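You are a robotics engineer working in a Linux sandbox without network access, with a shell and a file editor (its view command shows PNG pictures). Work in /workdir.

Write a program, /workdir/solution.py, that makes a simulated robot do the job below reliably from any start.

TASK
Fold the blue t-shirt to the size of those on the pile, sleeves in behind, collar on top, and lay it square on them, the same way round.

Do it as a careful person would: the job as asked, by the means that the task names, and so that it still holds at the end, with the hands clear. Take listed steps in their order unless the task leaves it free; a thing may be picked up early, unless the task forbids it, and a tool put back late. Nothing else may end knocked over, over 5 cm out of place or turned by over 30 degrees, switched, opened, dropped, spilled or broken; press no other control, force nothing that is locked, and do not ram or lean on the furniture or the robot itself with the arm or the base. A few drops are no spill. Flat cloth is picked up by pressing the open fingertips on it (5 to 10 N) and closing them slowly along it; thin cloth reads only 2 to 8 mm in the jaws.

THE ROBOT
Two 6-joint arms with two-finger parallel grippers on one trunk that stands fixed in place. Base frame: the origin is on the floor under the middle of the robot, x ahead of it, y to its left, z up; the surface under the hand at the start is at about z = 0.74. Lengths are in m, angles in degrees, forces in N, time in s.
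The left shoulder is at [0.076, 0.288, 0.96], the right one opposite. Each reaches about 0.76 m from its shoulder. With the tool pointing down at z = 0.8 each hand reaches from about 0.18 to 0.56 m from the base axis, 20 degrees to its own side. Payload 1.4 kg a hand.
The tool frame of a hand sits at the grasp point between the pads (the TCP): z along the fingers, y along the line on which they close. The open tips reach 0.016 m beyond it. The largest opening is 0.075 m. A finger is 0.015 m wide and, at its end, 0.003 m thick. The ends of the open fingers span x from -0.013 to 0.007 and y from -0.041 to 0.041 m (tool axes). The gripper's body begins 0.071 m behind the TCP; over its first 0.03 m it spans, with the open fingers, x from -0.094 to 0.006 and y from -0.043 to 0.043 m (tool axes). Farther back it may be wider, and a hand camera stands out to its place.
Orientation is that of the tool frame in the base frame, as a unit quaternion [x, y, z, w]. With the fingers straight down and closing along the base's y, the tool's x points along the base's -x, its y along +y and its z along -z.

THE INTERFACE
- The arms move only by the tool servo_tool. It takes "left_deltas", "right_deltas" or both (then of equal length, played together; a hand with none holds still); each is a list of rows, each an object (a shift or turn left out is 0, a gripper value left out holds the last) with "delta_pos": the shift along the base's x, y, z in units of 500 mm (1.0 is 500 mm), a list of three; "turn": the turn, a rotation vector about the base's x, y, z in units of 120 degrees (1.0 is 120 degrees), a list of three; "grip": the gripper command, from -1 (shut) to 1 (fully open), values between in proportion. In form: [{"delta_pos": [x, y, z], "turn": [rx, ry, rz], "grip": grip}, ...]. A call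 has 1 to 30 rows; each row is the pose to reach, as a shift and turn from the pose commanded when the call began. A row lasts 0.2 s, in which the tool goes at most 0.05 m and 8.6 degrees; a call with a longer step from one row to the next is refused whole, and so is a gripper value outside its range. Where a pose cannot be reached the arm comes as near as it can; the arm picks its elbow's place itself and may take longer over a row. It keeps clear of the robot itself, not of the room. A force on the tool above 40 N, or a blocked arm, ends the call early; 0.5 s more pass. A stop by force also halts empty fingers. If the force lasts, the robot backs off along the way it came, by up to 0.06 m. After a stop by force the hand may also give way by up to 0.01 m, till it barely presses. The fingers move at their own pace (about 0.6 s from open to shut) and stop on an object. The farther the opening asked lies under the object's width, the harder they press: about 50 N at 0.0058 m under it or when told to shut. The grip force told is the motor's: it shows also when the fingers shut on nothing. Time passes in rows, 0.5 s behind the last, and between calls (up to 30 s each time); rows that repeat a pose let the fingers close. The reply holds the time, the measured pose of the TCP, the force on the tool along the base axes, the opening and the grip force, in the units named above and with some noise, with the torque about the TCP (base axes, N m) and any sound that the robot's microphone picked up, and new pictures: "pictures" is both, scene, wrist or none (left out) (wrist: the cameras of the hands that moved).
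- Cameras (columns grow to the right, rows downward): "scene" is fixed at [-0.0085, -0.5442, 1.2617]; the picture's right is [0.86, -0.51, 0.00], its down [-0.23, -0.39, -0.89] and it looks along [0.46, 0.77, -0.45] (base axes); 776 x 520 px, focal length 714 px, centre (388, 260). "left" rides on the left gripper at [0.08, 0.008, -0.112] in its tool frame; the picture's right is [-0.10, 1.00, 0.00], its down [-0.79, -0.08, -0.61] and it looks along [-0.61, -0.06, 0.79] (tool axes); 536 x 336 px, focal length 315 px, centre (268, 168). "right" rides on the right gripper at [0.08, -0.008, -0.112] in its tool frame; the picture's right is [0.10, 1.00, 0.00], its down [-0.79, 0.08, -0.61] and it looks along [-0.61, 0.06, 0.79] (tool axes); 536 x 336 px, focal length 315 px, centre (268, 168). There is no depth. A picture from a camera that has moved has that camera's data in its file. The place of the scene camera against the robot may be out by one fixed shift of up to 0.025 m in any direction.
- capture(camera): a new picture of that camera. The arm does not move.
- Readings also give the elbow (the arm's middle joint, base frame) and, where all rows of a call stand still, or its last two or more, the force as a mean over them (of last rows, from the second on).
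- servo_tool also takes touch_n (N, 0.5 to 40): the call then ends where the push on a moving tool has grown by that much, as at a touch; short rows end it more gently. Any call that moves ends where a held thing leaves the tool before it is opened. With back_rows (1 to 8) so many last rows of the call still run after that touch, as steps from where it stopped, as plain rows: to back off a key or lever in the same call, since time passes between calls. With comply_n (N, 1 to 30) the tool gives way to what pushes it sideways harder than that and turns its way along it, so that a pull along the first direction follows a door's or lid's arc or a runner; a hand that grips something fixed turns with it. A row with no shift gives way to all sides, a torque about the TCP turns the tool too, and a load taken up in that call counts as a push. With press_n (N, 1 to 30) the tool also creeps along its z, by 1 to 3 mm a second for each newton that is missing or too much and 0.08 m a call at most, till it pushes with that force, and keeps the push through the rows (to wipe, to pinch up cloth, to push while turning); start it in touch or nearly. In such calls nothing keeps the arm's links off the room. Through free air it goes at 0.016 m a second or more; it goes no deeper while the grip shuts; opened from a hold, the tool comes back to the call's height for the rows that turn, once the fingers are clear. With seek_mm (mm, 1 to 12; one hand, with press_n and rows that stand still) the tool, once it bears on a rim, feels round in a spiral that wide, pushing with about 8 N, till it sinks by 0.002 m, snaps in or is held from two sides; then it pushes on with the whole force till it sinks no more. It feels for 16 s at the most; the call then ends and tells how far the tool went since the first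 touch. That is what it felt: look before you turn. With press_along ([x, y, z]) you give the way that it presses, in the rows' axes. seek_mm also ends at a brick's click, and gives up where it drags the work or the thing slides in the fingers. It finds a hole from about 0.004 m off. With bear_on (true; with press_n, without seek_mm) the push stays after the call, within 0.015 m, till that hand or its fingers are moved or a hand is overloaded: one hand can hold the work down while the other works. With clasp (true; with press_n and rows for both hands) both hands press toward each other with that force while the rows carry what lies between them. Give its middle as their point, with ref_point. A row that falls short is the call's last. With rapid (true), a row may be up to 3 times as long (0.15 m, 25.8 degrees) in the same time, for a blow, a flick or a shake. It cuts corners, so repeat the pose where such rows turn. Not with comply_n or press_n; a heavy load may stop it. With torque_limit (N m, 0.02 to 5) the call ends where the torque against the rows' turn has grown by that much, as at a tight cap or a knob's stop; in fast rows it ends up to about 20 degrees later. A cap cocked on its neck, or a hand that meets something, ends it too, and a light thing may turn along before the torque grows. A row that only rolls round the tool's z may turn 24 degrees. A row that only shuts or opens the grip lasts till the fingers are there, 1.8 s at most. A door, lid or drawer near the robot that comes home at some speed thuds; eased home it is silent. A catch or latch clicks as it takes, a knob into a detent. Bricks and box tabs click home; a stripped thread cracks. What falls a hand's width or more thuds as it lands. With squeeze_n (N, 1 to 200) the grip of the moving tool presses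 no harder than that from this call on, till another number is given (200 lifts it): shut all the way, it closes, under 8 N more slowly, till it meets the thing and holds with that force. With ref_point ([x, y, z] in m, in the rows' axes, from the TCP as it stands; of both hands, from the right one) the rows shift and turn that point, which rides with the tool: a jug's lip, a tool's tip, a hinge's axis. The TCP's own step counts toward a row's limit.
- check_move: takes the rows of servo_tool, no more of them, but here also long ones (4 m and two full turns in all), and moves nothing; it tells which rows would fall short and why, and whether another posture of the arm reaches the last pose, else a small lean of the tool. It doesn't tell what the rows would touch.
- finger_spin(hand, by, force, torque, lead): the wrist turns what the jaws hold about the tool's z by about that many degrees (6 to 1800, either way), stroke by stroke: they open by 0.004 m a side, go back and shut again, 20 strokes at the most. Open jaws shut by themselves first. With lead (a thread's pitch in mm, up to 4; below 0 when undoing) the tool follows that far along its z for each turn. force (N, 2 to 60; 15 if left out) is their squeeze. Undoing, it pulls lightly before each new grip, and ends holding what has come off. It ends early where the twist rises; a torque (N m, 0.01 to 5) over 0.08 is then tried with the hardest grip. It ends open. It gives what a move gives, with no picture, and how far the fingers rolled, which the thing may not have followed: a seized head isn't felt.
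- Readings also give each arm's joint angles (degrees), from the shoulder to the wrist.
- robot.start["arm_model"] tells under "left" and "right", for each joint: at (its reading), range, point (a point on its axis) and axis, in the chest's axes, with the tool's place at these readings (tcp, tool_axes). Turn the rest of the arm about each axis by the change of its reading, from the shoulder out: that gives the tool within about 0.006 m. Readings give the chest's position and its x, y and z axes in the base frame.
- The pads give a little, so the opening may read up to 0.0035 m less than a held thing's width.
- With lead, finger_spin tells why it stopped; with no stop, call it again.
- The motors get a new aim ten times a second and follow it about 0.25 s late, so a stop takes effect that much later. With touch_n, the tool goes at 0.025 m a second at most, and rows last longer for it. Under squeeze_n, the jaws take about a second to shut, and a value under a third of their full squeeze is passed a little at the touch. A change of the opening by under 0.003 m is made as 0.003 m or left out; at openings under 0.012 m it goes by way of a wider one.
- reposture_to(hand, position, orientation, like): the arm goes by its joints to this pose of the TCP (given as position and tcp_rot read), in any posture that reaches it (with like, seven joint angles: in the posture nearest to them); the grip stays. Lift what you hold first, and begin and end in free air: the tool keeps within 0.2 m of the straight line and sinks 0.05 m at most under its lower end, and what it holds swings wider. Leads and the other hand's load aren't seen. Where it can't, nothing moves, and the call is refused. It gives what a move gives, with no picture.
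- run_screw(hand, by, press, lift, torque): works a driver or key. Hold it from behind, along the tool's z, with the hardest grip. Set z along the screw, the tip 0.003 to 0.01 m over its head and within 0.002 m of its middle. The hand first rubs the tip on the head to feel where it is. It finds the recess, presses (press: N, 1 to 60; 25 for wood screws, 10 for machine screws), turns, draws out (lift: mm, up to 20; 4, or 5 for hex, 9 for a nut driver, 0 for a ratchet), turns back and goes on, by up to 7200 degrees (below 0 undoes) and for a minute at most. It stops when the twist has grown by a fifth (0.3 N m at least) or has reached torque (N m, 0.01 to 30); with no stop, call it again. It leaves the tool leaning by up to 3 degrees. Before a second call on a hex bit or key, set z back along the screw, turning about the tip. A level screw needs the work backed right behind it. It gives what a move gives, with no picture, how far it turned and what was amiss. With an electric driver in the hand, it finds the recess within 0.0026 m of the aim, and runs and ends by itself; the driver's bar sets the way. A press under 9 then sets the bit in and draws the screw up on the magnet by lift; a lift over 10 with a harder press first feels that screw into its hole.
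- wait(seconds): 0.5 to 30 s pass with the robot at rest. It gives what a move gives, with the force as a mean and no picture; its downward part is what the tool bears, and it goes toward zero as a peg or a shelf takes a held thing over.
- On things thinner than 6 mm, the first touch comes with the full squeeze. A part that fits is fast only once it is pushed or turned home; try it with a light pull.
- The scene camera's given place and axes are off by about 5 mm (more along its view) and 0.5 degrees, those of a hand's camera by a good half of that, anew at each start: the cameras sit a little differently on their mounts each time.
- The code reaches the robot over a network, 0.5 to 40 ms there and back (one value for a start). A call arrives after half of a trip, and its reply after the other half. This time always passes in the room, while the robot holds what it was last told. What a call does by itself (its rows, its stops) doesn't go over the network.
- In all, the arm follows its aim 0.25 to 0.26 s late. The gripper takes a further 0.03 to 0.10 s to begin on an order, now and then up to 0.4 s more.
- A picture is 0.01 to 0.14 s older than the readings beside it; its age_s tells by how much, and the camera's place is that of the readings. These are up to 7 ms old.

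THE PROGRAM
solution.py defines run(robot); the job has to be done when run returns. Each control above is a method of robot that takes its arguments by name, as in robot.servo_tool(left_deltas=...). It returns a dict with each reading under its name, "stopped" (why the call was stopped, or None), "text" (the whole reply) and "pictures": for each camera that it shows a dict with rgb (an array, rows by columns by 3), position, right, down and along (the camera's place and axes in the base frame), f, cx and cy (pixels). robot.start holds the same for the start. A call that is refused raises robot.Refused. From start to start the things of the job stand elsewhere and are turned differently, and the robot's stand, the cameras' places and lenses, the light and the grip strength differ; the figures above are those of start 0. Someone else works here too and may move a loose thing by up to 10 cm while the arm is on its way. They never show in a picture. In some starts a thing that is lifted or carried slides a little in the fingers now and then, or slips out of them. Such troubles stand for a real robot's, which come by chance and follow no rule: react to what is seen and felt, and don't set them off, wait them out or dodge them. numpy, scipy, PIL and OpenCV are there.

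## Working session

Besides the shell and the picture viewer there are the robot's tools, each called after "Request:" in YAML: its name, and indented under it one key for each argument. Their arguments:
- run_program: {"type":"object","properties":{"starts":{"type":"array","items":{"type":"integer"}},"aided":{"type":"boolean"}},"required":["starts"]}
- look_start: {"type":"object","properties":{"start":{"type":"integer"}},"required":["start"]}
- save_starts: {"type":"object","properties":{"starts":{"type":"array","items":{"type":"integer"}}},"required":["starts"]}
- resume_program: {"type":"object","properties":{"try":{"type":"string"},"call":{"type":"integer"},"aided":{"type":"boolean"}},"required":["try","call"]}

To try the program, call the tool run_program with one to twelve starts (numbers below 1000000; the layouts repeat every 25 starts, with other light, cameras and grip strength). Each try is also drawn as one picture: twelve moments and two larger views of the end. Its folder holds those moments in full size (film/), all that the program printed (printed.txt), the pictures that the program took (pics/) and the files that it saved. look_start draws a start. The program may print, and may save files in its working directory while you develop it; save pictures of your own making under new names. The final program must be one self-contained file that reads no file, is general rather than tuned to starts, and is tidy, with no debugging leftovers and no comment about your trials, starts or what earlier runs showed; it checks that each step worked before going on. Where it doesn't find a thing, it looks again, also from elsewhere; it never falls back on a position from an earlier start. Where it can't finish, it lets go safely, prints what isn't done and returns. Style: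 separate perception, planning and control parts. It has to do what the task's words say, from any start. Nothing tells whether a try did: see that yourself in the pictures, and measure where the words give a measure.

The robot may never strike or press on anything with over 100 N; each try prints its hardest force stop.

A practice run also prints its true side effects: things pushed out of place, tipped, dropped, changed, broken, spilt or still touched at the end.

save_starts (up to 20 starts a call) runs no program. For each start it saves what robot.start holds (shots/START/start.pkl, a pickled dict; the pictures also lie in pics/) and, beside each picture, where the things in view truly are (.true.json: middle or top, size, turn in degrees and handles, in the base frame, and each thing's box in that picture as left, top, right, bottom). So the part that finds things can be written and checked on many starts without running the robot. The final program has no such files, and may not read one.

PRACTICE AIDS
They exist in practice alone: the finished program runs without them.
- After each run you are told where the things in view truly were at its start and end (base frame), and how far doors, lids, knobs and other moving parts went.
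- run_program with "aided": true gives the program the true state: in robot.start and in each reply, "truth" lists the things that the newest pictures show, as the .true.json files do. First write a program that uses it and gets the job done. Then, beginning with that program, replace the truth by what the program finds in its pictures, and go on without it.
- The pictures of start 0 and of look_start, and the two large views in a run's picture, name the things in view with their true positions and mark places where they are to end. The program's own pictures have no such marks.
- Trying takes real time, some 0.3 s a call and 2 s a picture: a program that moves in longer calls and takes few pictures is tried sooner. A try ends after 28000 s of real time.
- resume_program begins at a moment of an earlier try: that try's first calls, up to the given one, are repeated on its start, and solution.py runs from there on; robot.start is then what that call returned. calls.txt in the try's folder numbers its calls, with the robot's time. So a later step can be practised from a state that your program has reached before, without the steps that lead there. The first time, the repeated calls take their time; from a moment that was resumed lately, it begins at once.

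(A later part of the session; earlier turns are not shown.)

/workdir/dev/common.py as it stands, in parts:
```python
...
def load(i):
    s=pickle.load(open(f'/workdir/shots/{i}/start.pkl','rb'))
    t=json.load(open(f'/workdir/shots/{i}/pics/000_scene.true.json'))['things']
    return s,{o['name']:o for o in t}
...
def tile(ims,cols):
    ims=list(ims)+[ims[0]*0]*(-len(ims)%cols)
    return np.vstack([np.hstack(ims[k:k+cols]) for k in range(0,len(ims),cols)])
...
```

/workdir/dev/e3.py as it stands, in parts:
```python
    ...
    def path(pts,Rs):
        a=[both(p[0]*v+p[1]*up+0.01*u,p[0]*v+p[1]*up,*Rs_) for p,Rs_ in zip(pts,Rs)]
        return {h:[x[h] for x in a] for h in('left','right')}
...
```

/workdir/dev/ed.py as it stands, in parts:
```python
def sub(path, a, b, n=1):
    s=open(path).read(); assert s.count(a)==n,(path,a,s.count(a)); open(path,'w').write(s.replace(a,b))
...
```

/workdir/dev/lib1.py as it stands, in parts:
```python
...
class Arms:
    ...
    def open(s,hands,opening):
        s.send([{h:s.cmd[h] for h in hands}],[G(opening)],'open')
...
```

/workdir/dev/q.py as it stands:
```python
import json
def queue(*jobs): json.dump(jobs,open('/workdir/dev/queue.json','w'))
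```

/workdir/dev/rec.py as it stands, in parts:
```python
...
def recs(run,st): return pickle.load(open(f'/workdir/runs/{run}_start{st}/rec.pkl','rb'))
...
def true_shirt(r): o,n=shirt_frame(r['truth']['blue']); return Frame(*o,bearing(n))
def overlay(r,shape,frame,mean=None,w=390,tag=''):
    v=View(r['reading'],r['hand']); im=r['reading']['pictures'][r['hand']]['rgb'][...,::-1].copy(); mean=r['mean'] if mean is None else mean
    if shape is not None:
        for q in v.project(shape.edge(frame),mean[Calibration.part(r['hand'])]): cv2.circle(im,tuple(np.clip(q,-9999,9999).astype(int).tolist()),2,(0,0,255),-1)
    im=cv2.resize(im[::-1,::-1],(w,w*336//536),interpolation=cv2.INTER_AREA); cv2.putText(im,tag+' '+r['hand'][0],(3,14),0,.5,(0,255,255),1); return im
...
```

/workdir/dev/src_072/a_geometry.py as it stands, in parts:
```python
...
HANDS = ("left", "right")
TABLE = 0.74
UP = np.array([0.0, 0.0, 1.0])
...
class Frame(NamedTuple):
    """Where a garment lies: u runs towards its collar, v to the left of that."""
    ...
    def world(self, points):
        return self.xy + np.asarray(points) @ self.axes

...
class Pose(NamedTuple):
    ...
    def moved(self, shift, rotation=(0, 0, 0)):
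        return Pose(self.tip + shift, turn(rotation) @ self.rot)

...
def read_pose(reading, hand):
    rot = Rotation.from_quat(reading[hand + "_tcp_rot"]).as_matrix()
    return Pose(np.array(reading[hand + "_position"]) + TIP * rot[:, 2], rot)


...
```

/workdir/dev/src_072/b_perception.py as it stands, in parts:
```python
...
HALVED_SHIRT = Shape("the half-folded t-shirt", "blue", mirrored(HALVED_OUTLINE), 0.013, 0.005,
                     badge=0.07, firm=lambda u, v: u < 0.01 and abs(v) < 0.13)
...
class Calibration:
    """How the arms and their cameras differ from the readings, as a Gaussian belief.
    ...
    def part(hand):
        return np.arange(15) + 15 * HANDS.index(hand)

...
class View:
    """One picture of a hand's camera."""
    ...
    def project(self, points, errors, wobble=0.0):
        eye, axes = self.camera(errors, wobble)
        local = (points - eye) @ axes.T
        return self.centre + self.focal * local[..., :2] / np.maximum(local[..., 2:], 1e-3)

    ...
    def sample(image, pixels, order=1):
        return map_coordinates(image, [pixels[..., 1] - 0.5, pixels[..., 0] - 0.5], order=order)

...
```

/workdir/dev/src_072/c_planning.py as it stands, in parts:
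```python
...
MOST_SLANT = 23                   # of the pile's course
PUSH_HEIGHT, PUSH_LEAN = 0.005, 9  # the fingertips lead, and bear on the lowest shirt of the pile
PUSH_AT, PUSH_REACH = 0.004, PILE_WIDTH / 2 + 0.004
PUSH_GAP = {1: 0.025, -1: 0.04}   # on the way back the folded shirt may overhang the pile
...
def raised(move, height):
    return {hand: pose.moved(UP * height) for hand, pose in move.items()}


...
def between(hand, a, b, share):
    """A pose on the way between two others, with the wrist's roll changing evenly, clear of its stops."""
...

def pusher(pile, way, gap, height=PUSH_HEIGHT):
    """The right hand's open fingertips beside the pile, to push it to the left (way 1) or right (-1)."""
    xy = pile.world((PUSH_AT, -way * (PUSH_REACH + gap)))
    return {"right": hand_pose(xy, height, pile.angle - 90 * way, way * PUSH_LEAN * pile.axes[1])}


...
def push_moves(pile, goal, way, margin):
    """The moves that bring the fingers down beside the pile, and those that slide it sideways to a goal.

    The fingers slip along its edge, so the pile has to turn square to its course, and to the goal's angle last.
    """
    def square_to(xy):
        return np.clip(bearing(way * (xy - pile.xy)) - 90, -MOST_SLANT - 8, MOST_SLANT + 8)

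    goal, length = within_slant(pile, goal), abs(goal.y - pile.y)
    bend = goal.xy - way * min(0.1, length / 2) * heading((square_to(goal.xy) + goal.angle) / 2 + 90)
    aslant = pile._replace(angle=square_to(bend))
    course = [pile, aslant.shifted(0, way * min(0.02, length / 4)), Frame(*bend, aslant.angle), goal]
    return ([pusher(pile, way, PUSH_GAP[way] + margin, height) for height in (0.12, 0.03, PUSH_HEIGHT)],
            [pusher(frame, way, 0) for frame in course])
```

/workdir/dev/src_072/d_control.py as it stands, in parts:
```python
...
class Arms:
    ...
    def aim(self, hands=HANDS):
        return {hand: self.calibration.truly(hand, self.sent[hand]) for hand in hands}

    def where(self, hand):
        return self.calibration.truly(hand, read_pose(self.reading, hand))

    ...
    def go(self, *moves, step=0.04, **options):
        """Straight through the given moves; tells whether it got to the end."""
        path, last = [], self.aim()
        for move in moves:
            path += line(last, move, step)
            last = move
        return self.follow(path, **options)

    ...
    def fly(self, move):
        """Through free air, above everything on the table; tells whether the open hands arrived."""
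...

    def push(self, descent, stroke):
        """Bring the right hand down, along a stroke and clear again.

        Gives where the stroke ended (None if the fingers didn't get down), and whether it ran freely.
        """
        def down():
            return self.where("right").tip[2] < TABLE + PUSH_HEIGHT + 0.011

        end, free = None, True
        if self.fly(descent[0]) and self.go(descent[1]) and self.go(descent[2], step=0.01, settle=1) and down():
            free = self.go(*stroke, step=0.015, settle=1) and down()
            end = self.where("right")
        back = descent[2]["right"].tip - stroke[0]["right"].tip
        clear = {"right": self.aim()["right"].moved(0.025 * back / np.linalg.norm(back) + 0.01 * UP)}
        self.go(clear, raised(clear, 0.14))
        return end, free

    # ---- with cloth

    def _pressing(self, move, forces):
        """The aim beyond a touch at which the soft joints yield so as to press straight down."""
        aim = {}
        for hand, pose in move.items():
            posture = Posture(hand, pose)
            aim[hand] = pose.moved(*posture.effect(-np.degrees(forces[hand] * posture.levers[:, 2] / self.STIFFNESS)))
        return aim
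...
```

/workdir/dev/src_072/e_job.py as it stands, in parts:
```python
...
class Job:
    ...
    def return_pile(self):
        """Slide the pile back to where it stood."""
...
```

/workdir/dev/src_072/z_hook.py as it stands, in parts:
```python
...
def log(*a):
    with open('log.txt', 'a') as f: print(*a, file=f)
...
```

Request:
resume_program:
  try: "072_start349"
  call: 77
  aided: true

```text
start 349: the program ran to its end; ended at 181 s after 8 calls; force stops 1, the hardest at 40 N; side effects: none; picture: runs/077_start349/film.png
truly, at the start (base frame, m): blue t-shirt middle [0.466, -0.068, 0.742], its own corners (two of the hem, then the upper outer ends) [[0.251, 0.12, 0.742], [0.22, -0.212, 0.742], [0.556, -0.329, 0.742], [0.604, 0.173, 0.743]], the middle of its top edge [0.668, -0.087, 0.742], 100% lying open; folded pink t-shirt middle [0.327, -0.485, 0.771], turned -89.0 degrees; folded cream t-shirt middle [0.337, -0.481, 0.75], turned -91.0 degrees; red oak leaf middle [0.282, 0.37, 0.753], turned -90.0 degrees; leaf rest middle [0.325, 0.37, 0.746], turned -90.0 degrees; yellow beech leaf middle [0.367, 0.37, 0.753], turned -90.0 degrees; press lid middle [0.452, 0.37, 0.758], turned -90.0 degrees
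truly, at the end (base frame, m): blue t-shirt middle [0.32, -0.473, 0.792], its own corners (two of the hem, then the upper outer ends) [[0.41, -0.449, 0.783], [0.407, -0.458, 0.783], [0.348, -0.406, 0.783], [0.339, -0.508, 0.791]], the middle of its top edge [0.438, -0.484, 0.783], 28% lying open; folded pink t-shirt middle [0.323, -0.472, 0.771], turned -90.0 degrees; red oak leaf middle [0.282, 0.37, 0.753], turned -90.0 degrees; green salal leaf middle [0.197, 0.37, 0.753], turned -90.0 degrees; leaf rest middle [0.325, 0.37, 0.746], turned -90.0 degrees; yellow beech leaf middle [0.367, 0.37, 0.753], turned -90.0 degrees; press lid middle [0.452, 0.37, 0.758], turned -90.0 degrees; press base middle [0.332, 0.58, 0.769], turned -90.0 degrees; wing nut middle [0.447, 0.535, 0.75], turned -90.0 degrees
```

```bash
cd /workdir; for r in 076 077; do cut -c1-200 runs/${r}_start349/log.txt | grep -E "^#|>>|^F |Error"; echo; done
```

```text
#1 t=178 experiment | r [ 341. -311. 5.] e[0. 0. 0.] 0.0d Fz 0.0 gap 0.0749 0N
  >> stopped in row 25 (right hand): the force on the tool passed its limit at 40 N (the readings are from after the stop); the commanded pose is now the measured one
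F 40 28 [-0.7, -0.8, 0.0] [-0.05, -0.02, 0.04] [10.8, 23.3, 0.0, 135.8, 17.0, 95.8, -77.0]

#1 t=176 experiment | r [ 343. -240. 5.] e[13. 16. 0.] 4.0d Fz 3.2 gap 0.0749 0N
F 18 28 [2.4, 5.1, 3.2] [0.08, 0.11, -0.17] [24.3, 28.1, 0.0, 127.6, 23.1, 96.1, -61.3]
#2 t=177 experiment | r [ 340. -273. 5.] e[12. 13. 0.] 3.6d Fz 0.8 gap 0.0749 0N
F 20 28 [-0.2, 1.8, 0.8] [0.12, -0.04, -0.13] [18.9, 26.0, 0.0, 131.5, 20.8, 96.8, -67.0]
#3 t=178 experiment | r [ 337. -300. 5.] e[11. 14. 0.] 3.4d Fz 4.2 gap 0.0749 0N
F 22 28 [3.1, 6.1, 4.2] [0.15, 0.32, -0.28] [13.9, 24.4, 0.0, 134.5, 18.8, 96.9, -72.9]
#4 t=179 experiment | r [ 332. -332. 4.] e[10. 10. -0.] 3.3d Fz 2.3 gap 0.0749 0N
F 24 28 [1.0, 2.8, 2.3] [0.09, 0.01, -0.05] [7.5, 22.5, 0.0, 138.1, 16.3, 97.0, -81.5]
#5 t=180 experiment | r [ 329. -356. 4.] e[10. 14. -0.] 3.1d Fz 1.7 gap 0.0749 0N
F 26 28 [-0.7, 2.7, 1.7] [0.01, 0.03, -0.07] [1.9, 21.4, 0.0, 139.9, 14.7, 96.7, -89.3]
#6 t=181 experiment | r [ 324. -377. 5.] e[0. 0. 0.] 0.0d Fz -0.8 gap 0.0749 0N
  >> stopped in row 2 (right hand): the force on the tool passed its limit at 40 N (the readings are from after the stop); the commanded pose is now the measured one
F 40 28 [-0.6, -1.1, -0.8] [0.02, -0.01, 0.1] [-2.8, 20.7, 0.0, 141.2, 13.9, 96.4, -95.5]
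```

```bash
cd /workdir; python - <<'E'
exec(open('/workdir/dev/ed.py').read())
sub(c,"PUSH_HEIGHT, PUSH_LEAN = 0.005, 9 ","PUSH_HEIGHT, PUSH_LEAN = 0.007, 9 ")
sub(c,"def pusher(pile, way, gap, height=PUSH_HEIGHT):","def pusher(pile, way, gap, height=0.0):")
sub(c,'''    """The moves that bring the fingers down beside the pile, and those that slide it sideways to a goal.
''','''    """The moves that bring the fingers onto the table beside the pile, and those that slide it to a goal.
''')
between(c,"    return ([pusher(pile, way, PUSH_GAP[way] + margin, height)",None,'''    beside = pusher(pile, way, PUSH_GAP[way] + margin)
    return ([raised(beside, height) for height in (0.12, 0.02, -0.01)],
            [beside] + [pusher(frame, way, 0) for frame in course])


''')
between(d,"    def push(self, descent, stroke):","    # ---- with cloth",'''    def push(self, descent, stroke):
        """Feel for the table with the right hand, move it along a stroke just above that, and clear again.

        Gives where the stroke ended (None if the fingers didn't get down), and whether it ran freely.
        """
        def height():
            return self.where("right").tip[2] - TABLE

        end, free = None, True
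        landed = self.fly(descent[0]) and self.go(descent[1]) and self.go(descent[2], step=0.007, settle=2)
        if landed and height() < 0.012:
            level = max(height(), 0) + PUSH_HEIGHT
            free = self.go(*(raised(move, level) for move in stroke), step=0.015, settle=1)
            free &= height() < level + 0.008
            end = self.where("right")
        back = stroke[0]["right"].tip - stroke[1]["right"].tip
        clear = {"right": self.aim()["right"].moved(0.025 * back / np.linalg.norm(back) + 0.01 * UP)}
        self.go(clear, raised(clear, 0.14))
        return end, free

''')
import sys; sys.path.insert(0,'/workdir/dev')
from q import queue
code='''
arms.sent={h:read_pose(arms.reading,h) for h in HANDS}; job.snagged=False
job.return_pile()
'''
queue(('072_349',code),('067_223',code),('067_217',code))
E
tail -12 src/c_planning.py; ./build.sh
```

```text
    def square_to(xy):
        return np.clip(bearing(way * (xy - pile.xy)) - 90, -MOST_SLANT - 8, MOST_SLANT + 8)

    goal, length = within_slant(pile, goal), abs(goal.y - pile.y)
    bend = goal.xy - way * min(0.1, length / 2) * heading((square_to(goal.xy) + goal.angle) / 2 + 90)
    aslant = pile._replace(angle=square_to(bend))
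    course = [pile, aslant.shifted(0, way * min(0.02, length / 4)), Frame(*bend, aslant.angle), goal]
    beside = pusher(pile, way, PUSH_GAP[way] + margin)
    return ([raised(beside, height) for height in (0.12, 0.02, -0.01)],
            [beside] + [pusher(frame, way, 0) for frame in course])
```

Request:
resume_program:
  try: "072_start349"
  call: 74
  aided: true

```text
start 349: the program ran to its end; ended at 184 s after 8 calls; force stops 0; side effects: none; picture: runs/078_start349/film.png
truly, at the start (base frame, m): blue t-shirt middle [0.466, -0.068, 0.742], its own corners (two of the hem, then the upper outer ends) [[0.251, 0.12, 0.742], [0.22, -0.212, 0.742], [0.556, -0.329, 0.742], [0.604, 0.173, 0.743]], the middle of its top edge [0.668, -0.087, 0.742], 100% lying open; folded pink t-shirt middle [0.327, -0.485, 0.771], turned -89.0 degrees; folded cream t-shirt middle [0.337, -0.481, 0.75], turned -91.0 degrees; red oak leaf middle [0.282, 0.37, 0.753], turned -90.0 degrees; leaf rest middle [0.325, 0.37, 0.746], turned -90.0 degrees; yellow beech leaf middle [0.367, 0.37, 0.753], turned -90.0 degrees; press lid middle [0.452, 0.37, 0.758], turned -90.0 degrees
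truly, at the end (base frame, m): blue t-shirt middle [0.332, -0.477, 0.792], its own corners (two of the hem, then the upper outer ends) [[0.421, -0.456, 0.783], [0.418, -0.466, 0.783], [0.36, -0.413, 0.783], [0.35, -0.513, 0.791]], the middle of its top edge [0.449, -0.489, 0.783], 28% lying open; folded pink t-shirt middle [0.335, -0.483, 0.771], turned -91.0 degrees
```

Request:
resume_program:
  try: "067_start223"
  call: 73
  aided: true

```text
start 223: the program ran to its end; ended at 172 s after 7 calls; force stops 0; side effects: none; picture: runs/079_start223/film.png
truly, at the start (base frame, m): blue t-shirt middle [0.439, 0.028, 0.742], its own corners (two of the hem, then the upper outer ends) [[0.173, 0.131, 0.742], [0.256, -0.191, 0.742], [0.613, -0.188, 0.743], [0.487, 0.301, 0.743]], the middle of its top edge [0.635, 0.078, 0.742], 100% lying open; yellow beech leaf middle [0.367, 0.42, 0.753], turned -90.0 degrees; red oak leaf middle [0.282, 0.42, 0.753], turned -90.0 degrees; leaf rest middle [0.324, 0.42, 0.746], turned -90.0 degrees; press lid middle [0.452, 0.42, 0.758], turned -90.0 degrees; folded pink t-shirt middle [0.327, -0.435, 0.771], turned -89.0 degrees; folded cream t-shirt middle [0.337, -0.431, 0.75], turned -91.0 degrees
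truly, at the end (base frame, m): blue t-shirt middle [0.31, -0.429, 0.792], its own corners (two of the hem, then the upper outer ends) [[0.404, -0.41, 0.783], [0.394, -0.437, 0.783], [0.336, -0.371, 0.783], [0.318, -0.47, 0.791]], the middle of its top edge [0.429, -0.441, 0.783], 29% lying open; red oak leaf middle [0.282, 0.42, 0.753], turned -90.0 degrees; green salal leaf middle [0.197, 0.42, 0.753], turned -90.0 degrees; leaf rest middle [0.324, 0.42, 0.746], turned -90.0 degrees; yellow beech leaf middle [0.367, 0.42, 0.753], turned -90.0 degrees; press lid middle [0.452, 0.42, 0.758], turned -90.0 degrees; press base middle [0.332, 0.63, 0.769], turned -90.0 degrees; wing nut middle [0.447, 0.585, 0.75], turned -90.0 degrees
```

Request:
resume_program:
  try: "067_start217"
  call: 73
  aided: true

```text
start 217: the program ran to its end; ended at 175 s after 8 calls; force stops 0; side effects: none; picture: runs/080_start217/film.png
truly, at the start (base frame, m): blue t-shirt middle [0.495, -0.076, 0.742], its own corners (two of the hem, then the upper outer ends) [[0.231, 0.032, 0.742], [0.309, -0.291, 0.742], [0.665, -0.294, 0.743], [0.548, 0.197, 0.743]], the middle of its top edge [0.692, -0.028, 0.742], 100% lying open; folded pink t-shirt middle [0.377, -0.485, 0.771], turned -89.0 degrees; folded cream t-shirt middle [0.387, -0.481, 0.75], turned -91.0 degrees; red oak leaf middle [0.332, 0.37, 0.753], turned -90.0 degrees; leaf rest middle [0.375, 0.37, 0.746], turned -90.0 degrees; yellow beech leaf middle [0.417, 0.37, 0.753], turned -90.0 degrees; press lid middle [0.502, 0.37, 0.758], turned -90.0 degrees
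truly, at the end (base frame, m): blue t-shirt middle [0.361, -0.476, 0.792], its own corners (two of the hem, then the upper outer ends) [[0.449, -0.462, 0.783], [0.436, -0.473, 0.784], [0.388, -0.411, 0.782], [0.379, -0.517, 0.791]], the middle of its top edge [0.483, -0.485, 0.783], 28% lying open; folded pink t-shirt middle [0.383, -0.482, 0.771], turned -90.0 degrees; folded cream t-shirt middle [0.392, -0.482, 0.75], turned -91.0 degrees
```

```bash
cd /workdir; for r in 078 079 080; do cut -c1-200 runs/${r}_start*/log.txt | grep -E "^#[1-5] |>>|^F |Error"; echo; done; grep -n -E "pinch|>>" runs/072_start334/log.txt | cut -c1-190; grep -c . runs/072_start334/calls.txt
```

```text
#1 t=170 slide_pile.push.fly | r [300. -27. 124.] e[ 1. -2. 4.] 0.5d Fz 0.9 gap 0.0749 0N
#2 t=171 return_pile.slide_pile.push | r [298. -27. 27.] e[-1. -1. 7.] 0.5d Fz 1.3 gap 0.0749 0N
#3 t=173 return_pile.slide_pile.push | r [298. -26. 5.] e[-1. -0. 15.] 0.2d Fz 6.2 gap 0.0749 0N
#4 t=179 return_pile.slide_pile.push | r [ 321. -387. 11.] e[-1. 5. -1.] 1.3d Fz -0.9 gap 0.0749 0N
#5 t=180 return_pile.slide_pile.push | r [ 321. -387. 11.] e[-1. 5. -1.] 1.3d Fz -0.8 gap 0.0749 0N

#1 t=159 slide_pile.push.fly | r [300. -16. 124.] e[ 2. -2. 4.] 0.6d Fz 0.9 gap 0.0749 0N
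#2 t=160 return_pile.slide_pile.push | r [300. -14. 25.] e[ 1. -0. 5.] 0.7d Fz 2.1 gap 0.0749 0N
#3 t=162 return_pile.slide_pile.push | r [300. -13. -0.] e[ 1. 0. 10.] 0.6d Fz 4.5 gap 0.0749 0N
#4 t=168 return_pile.slide_pile.push | r [ 321. -339. 6.] e[-0. 4. -0.] 1.4d Fz -1.1 gap 0.0749 0N
#5 t=169 return_pile.slide_pile.push | r [ 312. -318. 154.] e[-3. 1. -3.] 0.9d Fz -2.5 gap 0.0749 0N

#1 t=160 slide_pile.push.fly | r [301. -13. 125.] e[-0. -1. 5.] 0.7d Fz 1.3 gap 0.0750 0N
#2 t=161 return_pile.slide_pile.push | r [300. -11. 27.] e[-0. 1. 7.] 0.5d Fz 2.7 gap 0.0750 0N
#3 t=163 return_pile.slide_pile.push | r [301. -11. 5.] e[-0. 2. 14.] 0.6d Fz 6.1 gap 0.0750 0N
#4 t=170 return_pile.slide_pile.push | r [ 368. -386. 13.] e[-3. 6. 1.] 1.3d Fz 1.4 gap 0.0750 0N
#5 t=171 return_pile.slide_pile.push | r [ 369. -387. 13.] e[-2. 5. 1.] 1.3d Fz 0.3 gap 0.0750 0N

17:#7 t=21 fold.take.pinch | l [437. 253. 21.] e[ 0. -0. 0.] 0.3d Fz 0.3 gap 0.0600 0N | r [449. -32. 26.] e[1. 1. 5.] 0.3d Fz 0.1 gap 0.0600 0N
18:#8 t=24 fold.take.pinch | l [436. 253. -1.] e[14. -2. 15.] 2.9d Fz 6.8 gap 0.0600 0N | r [447. -33. 2.] e[14. 9. 25.] 3.5d Fz 8.1 gap 0.0600 0N
19:#9 t=26 fold.take.pinch | l [436. 253. -1.] e[14. -2. 15.] 2.8d Fz 8.3 gap 0.0068 5N | r [446. -35. 2.] e[12. 8. 25.] 3.1d Fz 9.2 gap 0.0072 5N
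20:#10 t=32 take.pinch.grip | l [436. 253. -1.] e[14. -2. 15.] 2.8d Fz 7.2 gap 0.0042 18N | r [446. -35. 2.] e[13. 8. 25.] 3.2d Fz 8.3 gap 0.0042 54N
25:  >> left hand out of reach, approached as far as the arm can: row 6 (row 6: the arm would meet the robot's body; short by 0.011 m and 0.0 degrees)
50:  >> left hand out of reach, approached as far as the arm can: row 2 (row 2: the arm would meet the other arm; short by 0.009 m and 0.0 degrees)
52:  >> left hand out of reach, approached as far as the arm can: row 1 (row 1: the arm would meet the other arm; short by 0.038 m and 0.0 degrees)
54:  >> left hand out of reach, approached as far as the arm can: row 1 (row 1: the arm would meet the other arm; short by 0.039 m and 0.0 degrees)
60:#37 t=103 fold.take.pinch | l [449. 174. 25.] e[3. 1. 2.] 0.5d Fz 2.0 gap 0.0650 0N | r [337. 56. 30.] e[ 1. -1. 3.] 0.5d Fz 1.6 gap 0.0650 0N
61:#38 t=106 fold.take.pinch | l [448. 174. 1.] e[14. -4. 16.] 3.0d Fz 7.5 gap 0.0650 0N | r [336. 58. 6.] e[16. 21. 26.] 5.5d Fz 10.7 gap 0.0650 0N
62:#39 t=110 fold.take.pinch | l [447. 173. 3.] e[0. 0. 0.] 0.0d Fz 0.5 gap 0.0091 3N | r [341. 65. 9.] e[0. 0. 0.] 0.0d Fz 0.2 gap 0.0076 4N
63:  >> stopped in row 7 (right hand): the held thing left the tool; the commanded pose is now the measured one
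64:#40 t=111 fold.take.pinch | l [447. 173. 4.] e[0. 0. 0.] 0.0d Fz 1.2 gap 0.0084 5N | r [342. 65. 10.] e[0. 0. 0.] 0.0d Fz 0.1 gap 0.0076 3N
65:  >> stopped in row 2 (left hand): the held thing left the tool; the commanded pose is now the measured one
66:#41 t=112 take.pinch.grip | l [447. 173. 4.] e[-0. -1. 0.] 0.1d Fz 0.8 gap 0.0061 55N | r [342. 65. 9.] e[-0. -0. -0.] 0.2d Fz 0.1 gap 0.0049 56N
91
```

```bash
cd /workdir; sed -n 44,60p runs/072_start334/log.txt | cut -c1-200; grep -l "meet the other arm" runs/0[4-7]*/log.txt; grep -h ">>" runs/072*/log.txt runs/067*/log.txt runs/043*/log.txt | sed -E 's/[0-9.]+/N/g' | sort | uniq -c | sort -rn | cut -c1-220
```

```text
LOC the pile [11, 12, 13] ok (0.340 -0.150 16.4) sup 0.85 spread 1.1 err [-6.1 -3.5] -0.6
   cal [ 0.2  0.4  0.1  3.4 -0.9  2.5] [17.2 -1.6 -0.8] [-0.3  0.5  0.9] [ 0.1  0.1 -0.  -1.4  0.1 -2.7] [-6.8  2.3  0.5] [-0.4  0.8  1.1]
#30 t=86 fold_onto_pile.meet_halved_shirt.fly | l [444. 158. 160.] e[ 0. -2. -0.] 0.7d Fz -1.1 gap 0.0749 0N
#31 t=90 fold_onto_pile.meet_halved_shirt.fly | l [447. 159. 74.] e[ 3. -1. 4.] 0.4d Fz 0.8 gap 0.0749 0N | r [334. 54. 73.] e[-1. 1. 3.] 0.5d Fz 1.9 gap 0.0749 0N
LOC the half-folded t-shirt [14] NONE (0.394 -0.019 49.4) sup 0.80 spread 9.0 neck [225.8  -7.4]
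#32 t=91 overhead.rest.fly | l [443. 161. 117.] e[-0. 0. -4.] 0.8d Fz -2.9 gap 0.0749 0N
  >> left hand out of reach, approached as far as the arm can: row 2 (row 2: the arm would meet the other arm; short by 0.009 m and 0.0 degrees)
#33 t=92 overhead.rest.fly | l [443. 160. 117.] e[-0. 0. -5.] 0.8d Fz -0.8 gap 0.0749 0N
  >> left hand out of reach, approached as far as the arm can: row 1 (row 1: the arm would meet the other arm; short by 0.038 m and 0.0 degrees)
#34 t=93 overhead.rest.fly | l [443. 160. 117.] e[ 0. -0. -4.] 0.8d Fz -1.8 gap 0.0749 0N
  >> left hand out of reach, approached as far as the arm can: row 1 (row 1: the arm would meet the other arm; short by 0.039 m and 0.0 degrees)
#35 t=98 find.overhead.fly | r [436. 10. 247.] e[-1. -1. 1.] 0.5d Fz -2.6 gap 0.0749 0N
LOC the half-folded t-shirt [15] ok (0.405 -0.011 44.8) sup 0.98 spread 6.2 neck [212.1  13.3]
#36 t=102 fold_onto_pile.meet_halved_shirt.fly | l [447. 163. 70.] e[4. 2. 0.] 0.6d Fz 0.4 gap 0.0749 0N | r [336. 53. 73.] e[1. 0. 3.] 0.3d Fz 1.0 gap 0.0749 0N
LOC the half-folded t-shirt [16] ok (0.394 -0.020 49.0) sup 0.78 spread 7.9 neck [226.3  -4.5]
COL [17] [ 7. -8.] 6.0 neck [38.5 -0.5]
#37 t=103 fold.take.pinch | l [449. 174. 25.] e[3. 1. 2.] 0.5d Fz 2.0 gap 0.0650 0N | r [337. 56. 30.] e[ 1. -1. 3.] 0.5d Fz 1.6 gap 0.0650 0N
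runs/072_start334/log.txt
     12   >> left hand out of reach, approached as far as the arm can: row N (row N: the arm would meet the robot's body; short by N m and N degrees)
     10   >> stopped in row N (left hand): the held thing left the tool; the commanded pose is now the measured one
      8   >> stopped in row N (right hand): the held thing left the tool; the commanded pose is now the measured one
      3   >> left hand out of reach, approached as far as the arm can: row N (row N: the arm would meet the other arm; short by N m and N degrees)
      2   >> stopped in row N (right hand): the force on the tool passed its limit at N N (the readings are from after the stop); the commanded pose is now the measured one
```

```bash
cd /workdir; for r in runs/072_* runs/067_* runs/043_*; do echo -n "${r:5} "; grep -E "LOC the half|^COL" $r/log.txt | head -n -2 | sed -E 's/LOC the half-folded t-shirt \[[0-9]+\] //; s/COL \[[0-9]+\]/COL/; s/([0-9]\.[0-9])[0-9]{5,}/\1/' | tr '\n' '|' ; echo; done | cut -c1-260
```

```text
072_start325 ok (0.400 -0.014 48.7) sup 1.00 spread 5.7 neck [215.6   2.5]|ok (0.395 -0.015 50.2) sup 0.91 spread 6.0 neck [220.   -6.3]|COL [ 4. -7.] 6.0 neck [34.9 -3. ]|
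072_start326 ok (0.404 -0.017 48.9) sup 1.00 spread 5.7 neck [216.2   5.6]|ok (0.402 -0.011 48.9) sup 0.93 spread 6.1 neck [213.4   0.9]|COL [-1.  0.] 6.0 neck [33.3 -2.6]|
072_start328 ok (0.410 -0.022 50.8) sup 1.00 spread 5.6 neck [216.7   2.3]|ok (0.407 -0.019 51.1) sup 0.87 spread 7.3 neck [216.1  -3.4]|COL [ 8. -3.] 6.0 neck [26.9 -3.2]|
072_start329 ok (0.407 -0.020 49.4) sup 1.00 spread 5.7 neck [213.1   5.4]|ok (0.400 -0.015 50.2) sup 0.91 spread 6.3 neck [214.   -6.9]|COL [-2. -6.] 6.0 neck [34.7 -4.5]|
072_start332 ok (0.401 -0.007 46.3) sup 0.98 spread 5.9 neck [213.9   4. ]|ok (0.394 -0.014 48.8) sup 0.96 spread 6.3 neck [223.   -6.5]|COL [ 7. -8.] 6.0 neck [35.  -2.1]|
072_start334 ok (0.406 -0.012 44.8) sup 0.91 spread 6.3 neck [211.9  14.6]|NONE (0.394 -0.019 49.4) sup 0.80 spread 9.0 neck [225.8  -7.4]|ok (0.405 -0.011 44.8) sup 0.98 spread 6.2 neck [212.1  13.3]|ok (0.394 -0.020 49.0) sup 0.78 spread 7.9 neck [226.3  -4.
072_start338 ok (0.408 -0.015 49.6) sup 1.00 spread 5.9 neck [211.1   3.6]|ok (0.405 -0.020 52.3) sup 0.89 spread 6.9 neck [217.   -5.8]|COL [ 5. -3.] -9.0 neck [31.   2.1]|
072_start339 ok (0.408 -0.015 49.5) sup 1.00 spread 5.7 neck [212.    2.2]|ok (0.407 -0.016 50.6) sup 0.93 spread 6.0 neck [213.5  -1.5]|COL [-0. -6.] 6.0 neck [32.8  1.1]|
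072_start340 ok (0.398 -0.062 51.5) sup 1.00 spread 5.9 neck [216.2  -0.7]|ok (0.394 -0.060 50.8) sup 0.89 spread 6.8 neck [217.2  -1.7]|COL [-1.  1.] 6.0 neck [36.7 -6.6]|
072_start341 ok (0.406 -0.015 47.4) sup 1.00 spread 5.6 neck [212.    8.4]|ok (0.401 -0.015 51.2) sup 0.91 spread 6.3 neck [214.9  -8.9]|COL [  0. -11.] 6.0 neck [33.9 -1.5]|
072_start348 ok (0.402 -0.013 48.8) sup 1.00 spread 5.8 neck [215.1   2.8]|ok (0.397 -0.015 50.9) sup 0.91 spread 6.7 neck [220.2  -8.3]|COL [10. -9.] 6.0 neck [29.1 -2.4]|
072_start349 ok (0.396 -0.026 43.1) sup 1.00 spread 5.9 neck [216.2  -0.1]|ok (0.389 -0.024 42.7) sup 0.93 spread 6.6 neck [220.2  -4.6]|COL [2. 2.] -6.0 neck [37.7 -2.7]|
067_start202 ok (0.407 -0.014 49.1) sup 1.00 spread 5.7 neck [214.1   3.2]|ok (0.400 -0.016 50.1) sup 0.89 spread 6.6 neck [220.7  -5.2]|COL [ 7. -6.] 6.0 neck [32.6 -2.6]|
067_start205 ok (0.409 -0.024 50.6) sup 1.00 spread 5.8 neck [211.8   3.6]|ok (0.401 -0.018 47.9) sup 0.82 spread 7.6 neck [212.1   3.7]|COL [-2.  4.] 6.0 neck [32.9 -3.8]|
067_start206 ok (0.405 -0.021 47.4) sup 1.00 spread 5.7 neck [213.4   5.8]|ok (0.400 -0.019 48.4) sup 0.87 spread 6.8 neck [215.1  -2.4]|COL [3. 5.] -6.0 neck [31.7 -4.1]|
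067_start208 ok (0.404 -0.022 44.6) sup 1.00 spread 5.7 neck [213.1   6.2]|ok (0.398 -0.020 45.6) sup 0.89 spread 6.7 neck [215.8  -3.5]|COL [-5. -6.] 12.0 neck [39.5 -5.8]|
067_start210 ok (0.404 -0.013 47.2) sup 1.00 spread 5.9 neck [212.7  10.3]|ok (0.397 -0.015 48.5) sup 0.89 spread 6.6 neck [219.3   1.2]|COL [6. 3.] 6.0 neck [31.9 -5.2]|
067_start211 ok (0.395 -0.014 41.8) sup 1.00 spread 5.9 neck [213.1  13.4]|ok (0.389 -0.017 46.6) sup 0.93 spread 6.6 neck [220.3  -6.8]|COL [  8. -10.] 6.0 neck [31.4 -0.1]|
067_start212 ok (0.406 -0.015 49.0) sup 1.00 spread 5.8 neck [213.6   8.3]|ok (0.398 -0.019 50.5) sup 0.98 spread 6.0 neck [222.1  -0.6]|COL [ 8. -1.] 6.0 neck [33.  -3.1]|
067_start217 ok (0.403 -0.007 44.4) sup 1.00 spread 5.9 neck [210.8  14.3]|ok (0.398 -0.013 49.6) sup 0.93 spread 6.5 neck [219.6  -5. ]|COL [ 6. -4.] 6.0 neck [32.3 -4.4]|
067_start218 NONE (0.380 -0.050 53.1) sup 0.47 spread 8.5 neck [237.1 -25.8]|ok (0.399 -0.044 43.1) sup 0.60 spread 4.5 neck [220.1  24.4]|ok (0.386 -0.024 42.9) sup 0.62 spread 7.1 neck [216.1   1.8]|COL [-2.  6.] -6.0 neck [37.3 -0.3]|
067_start219 ok (0.402 -0.009 46.7) sup 0.98 spread 6.3 neck [213.1  11.4]|ok (0.394 -0.012 49.1) sup 0.93 spread 6.1 neck [221.3  -2. ]|COL [ 7. -5.] 6.0 neck [33.4 -0.5]|
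067_start221 ok (0.405 -0.017 48.0) sup 0.89 spread 6.0 neck [216.8   0.7]|ok (0.399 -0.013 47.0) sup 0.87 spread 7.1 neck [218.   -1.4]|COL [-2. -2.] 6.0 neck [38.9 -3.5]|
067_start223 ok (0.399 -0.014 48.4) sup 1.00 spread 5.8 neck [215.4   4.1]|ok (0.391 -0.017 49.3) sup 0.95 spread 6.2 neck [223.   -2.9]|COL [ 5. -1.] 6.0 neck [36.6 -5.8]|
043_start200 ok (0.403 -0.013 46.8) sup 0.98 spread 6.3 neck [211.5   8.3]|ok (0.411 -0.017 57.9) sup 0.67 spread 7.0 neck [208.5 -24.2]|COL [ -8. -17.] -6.0 neck [36.1 -3.4]|ok (0.413 -0.018 58.4) sup 0.58 spread 7.8 neck [208.4 -23.5]|COL [-12. -13.] -9.0 ne
043_start201 ok (0.405 -0.020 51.1) sup 1.00 spread 5.7 neck [218.2   3.3]|ok (0.401 -0.014 49.6) sup 0.87 spread 7.4 neck [215.9   1.9]|COL [3. 5.] 6.0 neck [31.4 -6.4]|
043_start203 ok (0.407 -0.016 51.3) sup 1.00 spread 5.6 neck [205.4   0.7]|ok (0.400 -0.018 50.5) sup 0.85 spread 6.9 neck [211.8  -0.8]|COL [-0.  4.] -6.0 neck [31.1 -1.6]|
043_start204 ok (0.403 -0.018 50.9) sup 1.00 spread 5.7 neck [215.2   8.5]|ok (0.393 -0.017 50.7) sup 0.89 spread 6.3 neck [220.1   0.3]|COL [7. 2.] 6.0 neck [31.7 -5. ]|
043_start207 ok (0.397 -0.034 44.2) sup 1.00 spread 6.0 neck [215.    6.5]|ok (0.391 -0.032 43.5) sup 0.91 spread 6.7 neck [217.6   3.2]|COL [-1.  6.] 6.0 neck [37.1 -6.7]|
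043_start209 ok (0.403 -0.024 52.1) sup 1.00 spread 5.8 neck [212.8   9. ]|ok (0.391 -0.023 52.8) sup 0.90 spread 6.3 neck [219.7  -4.1]|COL [ 1. -6.] 6.0 neck [37.7 -2.1]|
043_start213 ok (0.404 -0.018 48.6) sup 1.00 spread 5.9 neck [210.    7.7]|ok (0.396 -0.020 50.0) sup 0.89 spread 6.9 neck [216.6  -2.1]|COL [ 2. -5.] 6.0 neck [33.7 -0.6]|
043_start214 NONE (0.393 -0.011 54.9) sup 0.40 spread 12.9 neck [217.1 -25.5]|ok (0.391 -0.005 52.4) sup 0.60 spread 4.8 neck [214.5 -21.6]|ok (0.393 -0.002 52.6) sup 0.64 spread 6.8 neck [210.5 -22.2]|COL [ -6. -21.] 6.0 neck [35.2 -4.9]|
043_start215 ok (0.400 -0.052 47.8) sup 0.98 spread 5.7 neck [210.3   4.3]|ok (0.391 -0.056 46.8) sup 1.00 spread 6.6 neck [219.7   5. ]|COL [-1.  9.] 6.0 neck [39.  -8.1]|
043_start216 ok (0.405 -0.012 47.8) sup 1.00 spread 5.6 neck [213.1   4. ]|ok (0.399 -0.017 52.4) sup 0.74 spread 7.6 neck [220.2 -14.1]|COL [ 5. -8.] -6.0 neck [34.7 -2.5]|
043_start220 ok (0.404 -0.022 43.3) sup 1.00 spread 5.8 neck [207.6   2.2]|ok (0.396 -0.024 43.0) sup 0.89 spread 7.1 neck [215.8  -0.9]|COL [-2. -1.] 6.0 neck [36.6 -3.7]|
043_start222 ok (0.399 -0.014 46.4) sup 1.00 spread 5.7 neck [212.9  -1.3]|ok (0.396 -0.016 48.3) sup 0.87 spread 7.1 neck [216.   -9.8]|COL [ -1. -12.] 6.0 neck [36.  -1.6]|
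```

```bash
cd /workdir; cat dev/rec.py dev/common.py | head -50; grep -E "LOC the half" runs/067_start218/log.txt runs/043_start214/log.txt runs/043_start200/log.txt | cut -c1-140
```

```text
import sys,os; sys.path.insert(0,'/workdir/dev'); from common import *
exec(''.join(open('/workdir/src/'+f).read() for f in sorted(os.listdir('/workdir/src')) if f[0] in 'abc'))
np.set_printoptions(suppress=True,precision=1,linewidth=200)
def recs(run,st): return pickle.load(open(f'/workdir/runs/{run}_start{st}/rec.pkl','rb'))
def calib(r):
    c=Calibration(); c.mean=r['mean'].copy(); c.covariance=r['cov'].copy(); return c
def true_pile(r): o=r['truth']['pink']; return Frame(*o['centre'][:2],o['yaw']+90)
def true_shirt(r): o,n=shirt_frame(r['truth']['blue']); return Frame(*o,bearing(n))
def overlay(r,shape,frame,mean=None,w=390,tag=''):
    v=View(r['reading'],r['hand']); im=r['reading']['pictures'][r['hand']]['rgb'][...,::-1].copy(); mean=r['mean'] if mean is None else mean
    if shape is not None:
        for q in v.project(shape.edge(frame),mean[Calibration.part(r['hand'])]): cv2.circle(im,tuple(np.clip(q,-9999,9999).astype(int).tolist()),2,(0,0,255),-1)
    im=cv2.resize(im[::-1,::-1],(w,w*336//536),interpolation=cv2.INTER_AREA); cv2.putText(im,tag+' '+r['hand'][0],(3,14),0,.5,(0,255,255),1); return im
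def recal(run,st):
    import re
    R=recs(run,st); L=open(f'/workdir/runs/{run}_start{st}/log.txt').read(); c=Calibration()
    for ids,f in re.findall(r'LOC the blue t-shirt \[([\d, ]+)\] ok \(([-\d. ]+)\)',L):
        locate(FLAT_SHIRT,[View(R[int(i)]['reading'],R[int(i)]['hand']) for i in ids.split(',')],c,Frame(*map(float,f.split())),True)
    return R,L,c
import json,pickle,numpy as np,cv2
def load(i):
    s=pickle.load(open(f'/workdir/shots/{i}/start.pkl','rb'))
    t=json.load(open(f'/workdir/shots/{i}/pics/000_scene.true.json'))['things']
    return s,{o['name']:o for o in t}
def project(p,P):
    d=np.asarray(P,float)-np.asarray(p['position'])
    z=d@np.asarray(p['along'])
    return np.stack([p['cx']+p['f']*(d@np.asarray(p['right']))/z,p['cy']+p['f']*(d@np.asarray(p['down']))/z],-1),z
def shirt_pose(o):
    c=np.array(o['centre'][:2]); n=np.array(o['neck'][:2]); d=n-c
    return c,np.arctan2(d[1],d[0])
def rect(p,origin,ang,ur,vr,res,z=0.742):
    u=np.arange(ur[1],ur[0],-res); v=np.arange(vr[1],vr[0],-res)
    U,V=np.meshgrid(u,v,indexing='ij')
    X=origin[0]+U*np.cos(ang)-V*np.sin(ang); Y=origin[1]+U*np.sin(ang)+V*np.cos(ang)
    px,zz=project(p,np.stack([X,Y,np.full_like(X,z)],-1))
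    px[zz<0.01]=-10
    return cv2.remap(np.ascontiguousarray(p['rgb']),px[...,0].astype('f4')-0.5,px[...,1].astype('f4')-0.5,cv2.INTER_LINEAR)
def loadpic(path):
    p=json.load(open(path[:-4]+'.json')); p['rgb']=cv2.imread(path)[...,::-1].copy(); return p
def grid(im,ur,vr,res,step=0.05):
    im=im.copy(); ov=im.copy()
    for u in np.arange(np.ceil(ur[0]/step)*step,ur[1],step): cv2.line(ov,(0,int((ur[1]-u)/res)),(5000,int((ur[1]-u)/res)),(255,255,255),1)
    for v in np.arange(np.ceil(vr[0]/step)*step,vr[1],step): cv2.line(ov,(int((vr[1]-v)/res),0),(int((vr[1]-v)/res),5000),(255,255,255),1)
    return cv2.addWeighted(im,0.7,ov,0.3,0)
def tile(ims,cols):
    ims=list(ims)+[ims[0]*0]*(-len(ims)%cols)
    return np.vstack([np.hstack(ims[k:k+cols]) for k in range(0,len(ims),cols)])
OUT=[(0,.1665),(.26,.165),(.245,.205),(.344,.252),(.405,.137),(.435,.066),(.449,.054),(.434,0)]
OUT=np.array(OUT+[(u,-v) for u,v in OUT[-2::-1]])
runs/067_start218/log.txt:LOC the half-folded t-shirt [7] NONE (0.380 -0.050 53.1) sup 0.47 spread 8.5 neck [237.1 -25.8]
runs/067_start218/log.txt:LOC the half-folded t-shirt [8] ok (0.399 -0.044 43.1) sup 0.60 spread 4.5 neck [220.1  24.4]
runs/067_start218/log.txt:LOC the half-folded t-shirt [14] ok (0.386 -0.024 42.9) sup 0.62 spread 7.1 neck [216.1   1.8]
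runs/043_start214/log.txt:LOC the half-folded t-shirt [7] NONE (0.393 -0.011 54.9) sup 0.40 spread 12.9 neck [217.1 -25.5]
runs/043_start214/log.txt:LOC the half-folded t-shirt [8] ok (0.391 -0.005 52.4) sup 0.60 spread 4.8 neck [214.5 -21.6]
runs/043_start214/log.txt:LOC the half-folded t-shirt [14] ok (0.393 -0.002 52.6) sup 0.64 spread 6.8 neck [210.5 -22.2]
runs/043_start200/log.txt:LOC the half-folded t-shirt [7] ok (0.403 -0.013 46.8) sup 0.98 spread 6.3 neck [211.5   8.3]
runs/043_start200/log.txt:LOC the half-folded t-shirt [13] ok (0.411 -0.017 57.9) sup 0.67 spread 7.0 neck [208.5 -24.2]
runs/043_start200/log.txt:LOC the half-folded t-shirt [15] ok (0.413 -0.018 58.4) sup 0.58 spread 7.8 neck [208.4 -23.5]
```

```bash
cd /workdir; cat > dev/hv.py <<'E'
"""hv.py run_start ...: the views of the halved shirt with the fitted marks"""
import sys,re; sys.path.insert(0,'/workdir/dev'); from rec import *
ims=[]
for a in sys.argv[1:]:
    run,st=a.split('_'); R=recs(run,st); L=open(f'/workdir/runs/{run}_start{st}/log.txt').read()
    for i,ok,f in re.findall(r'LOC the half-folded t-shirt \[(\d+)\] (\w+) \(([-\d. ]+)\)',L)[:3]:
        ims.append(overlay(R[int(i)],HALVED_SHIRT,Frame(*map(float,f.split())),w=536,tag=f'{a} {i} {ok}'))
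cv2.imwrite('/workdir/v/a.png',tile(ims,3))
E
python dev/hv.py 067_218 043_214 043_200 072_334
```

```text
(no output)
```

View /workdir/v/a.png

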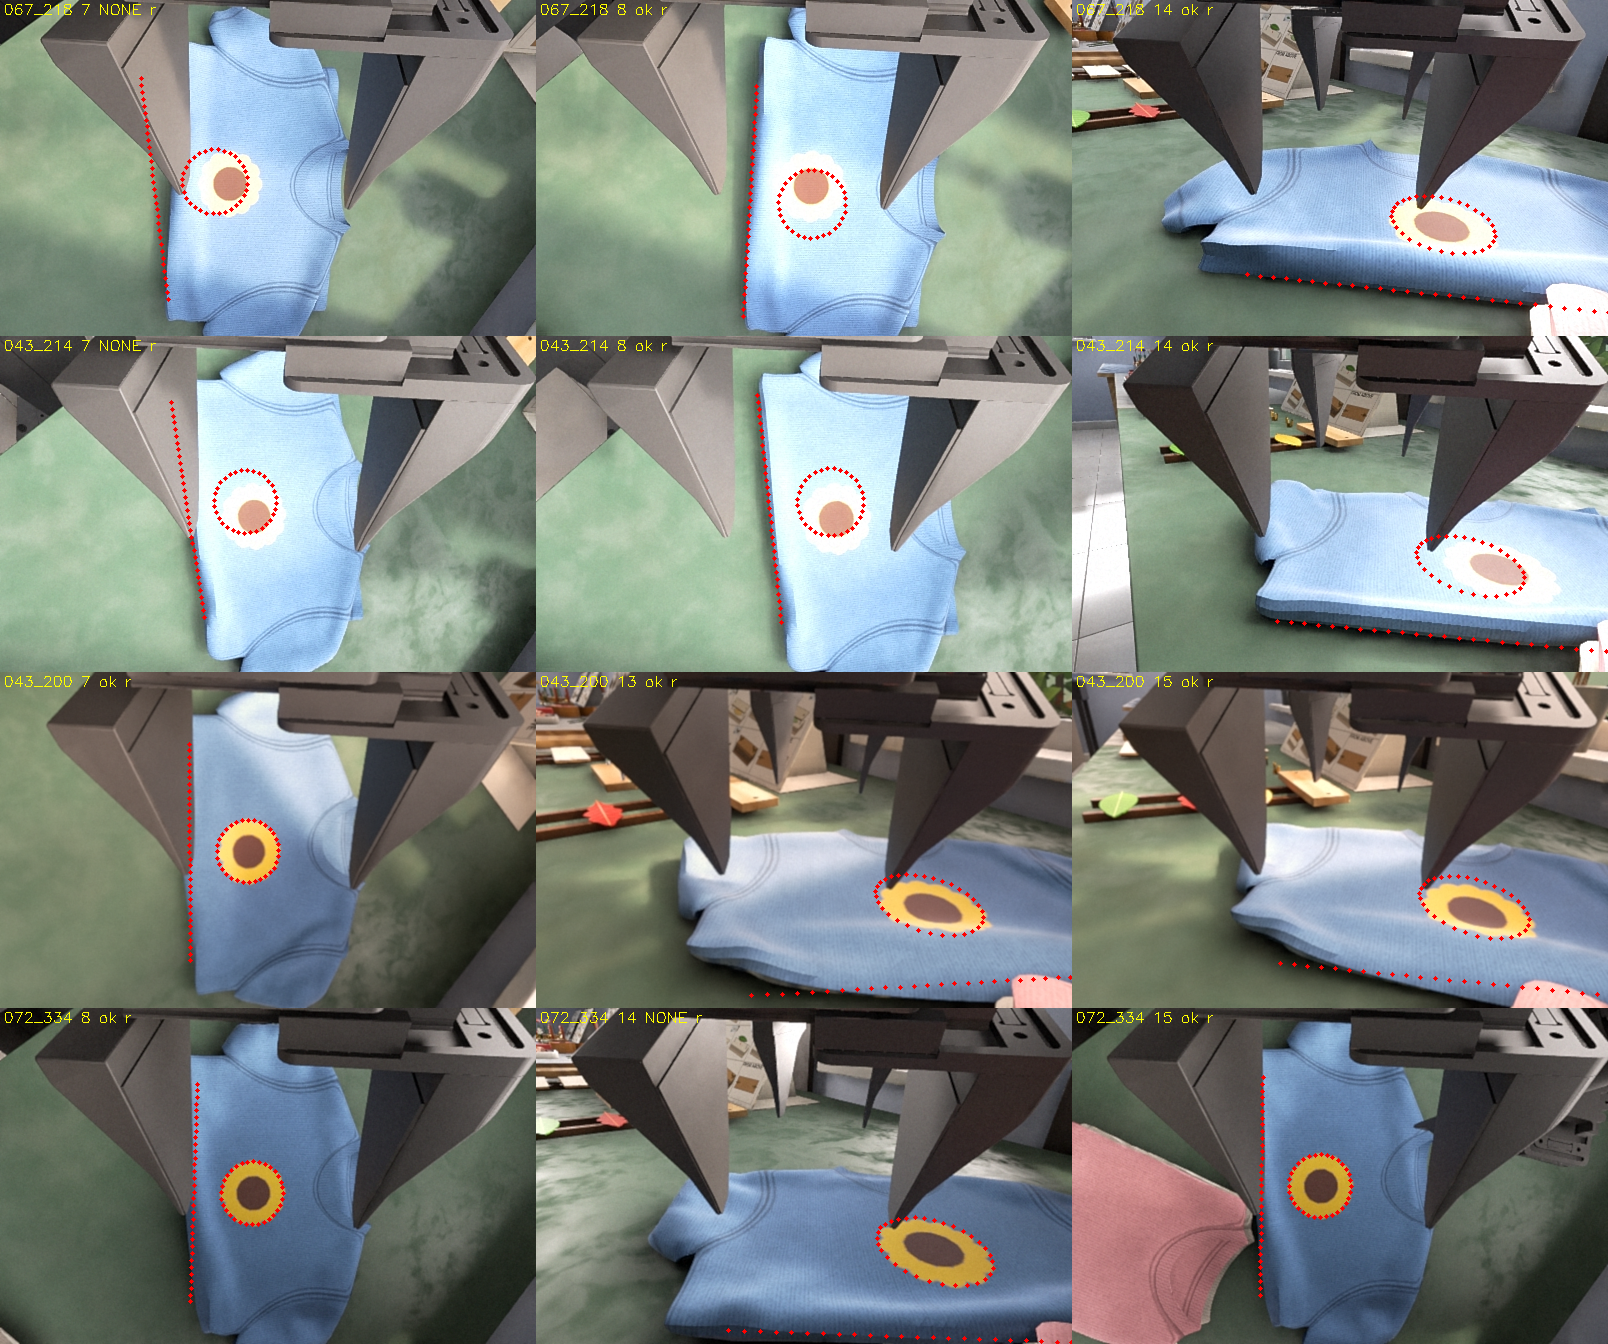

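```bash
cd /workdir; cat > dev/disc.py <<'E'
import sys,re,glob; sys.path.insert(0,'/workdir/dev'); from rec import *
out=[]
for D in sorted(glob.glob('/workdir/runs/072_*'))+['/workdir/runs/067_start218','/workdir/runs/043_start214']:
    R=pickle.load(open(D+'/rec.pkl','rb')); L=open(D+'/log.txt').read()
    ids,f=re.findall(r'LOC the blue t-shirt \[([\d, ]+)\] ok \(([-\d. ]+)\)',L)[-2]; last=R[int(re.findall(r'LOC the half-folded t-shirt \[(\d+)\]',L)[0])]
    for i in ids.split(','):
        r=R[int(i)]; v=View(r['reading'],r['hand']); T=true_shirt(r); s=np.arange(-0.03,0.03,0.0005)
        U,V=np.meshgrid(s+0.293,s); W=T.world(np.dstack([U,V])); px=v.project(np.dstack([W,np.full(U.shape,TABLE+0.0035)]),last['mean'][Calibration.part(r['hand'])])
        g=v.sample(np.log(r['reading']['pictures'][r['hand']]['rgb'][...,1].astype('f4')+4),px); clear=v.sample(v.clear,px,0)
        rad=np.hypot(U-0.293,V); th=(np.median(g[rad<0.01])+np.median(g[(rad>0.025)&(rad<0.03)]))/2; m=(g<th)&(rad<0.029)
        if clear[rad<0.025].min()>0: out.append([U[m].mean()*1000,V[m].mean()*1000,np.sqrt(m.sum()/np.pi)*0.5,np.median(g[(rad>0.025)&(rad<0.03)])-np.median(g[rad<0.01])]); print(D[-12:],r['hand'],np.round(out[-1],1))
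print(np.mean(out,0),np.std(out,0))
E
python dev/disc.py | tail -22
```

```text
072_start328 right [292.7   0.2  21.    0.8]
[292.7   0.2  21.    0.8] [0. 0. 0. 0.]
```

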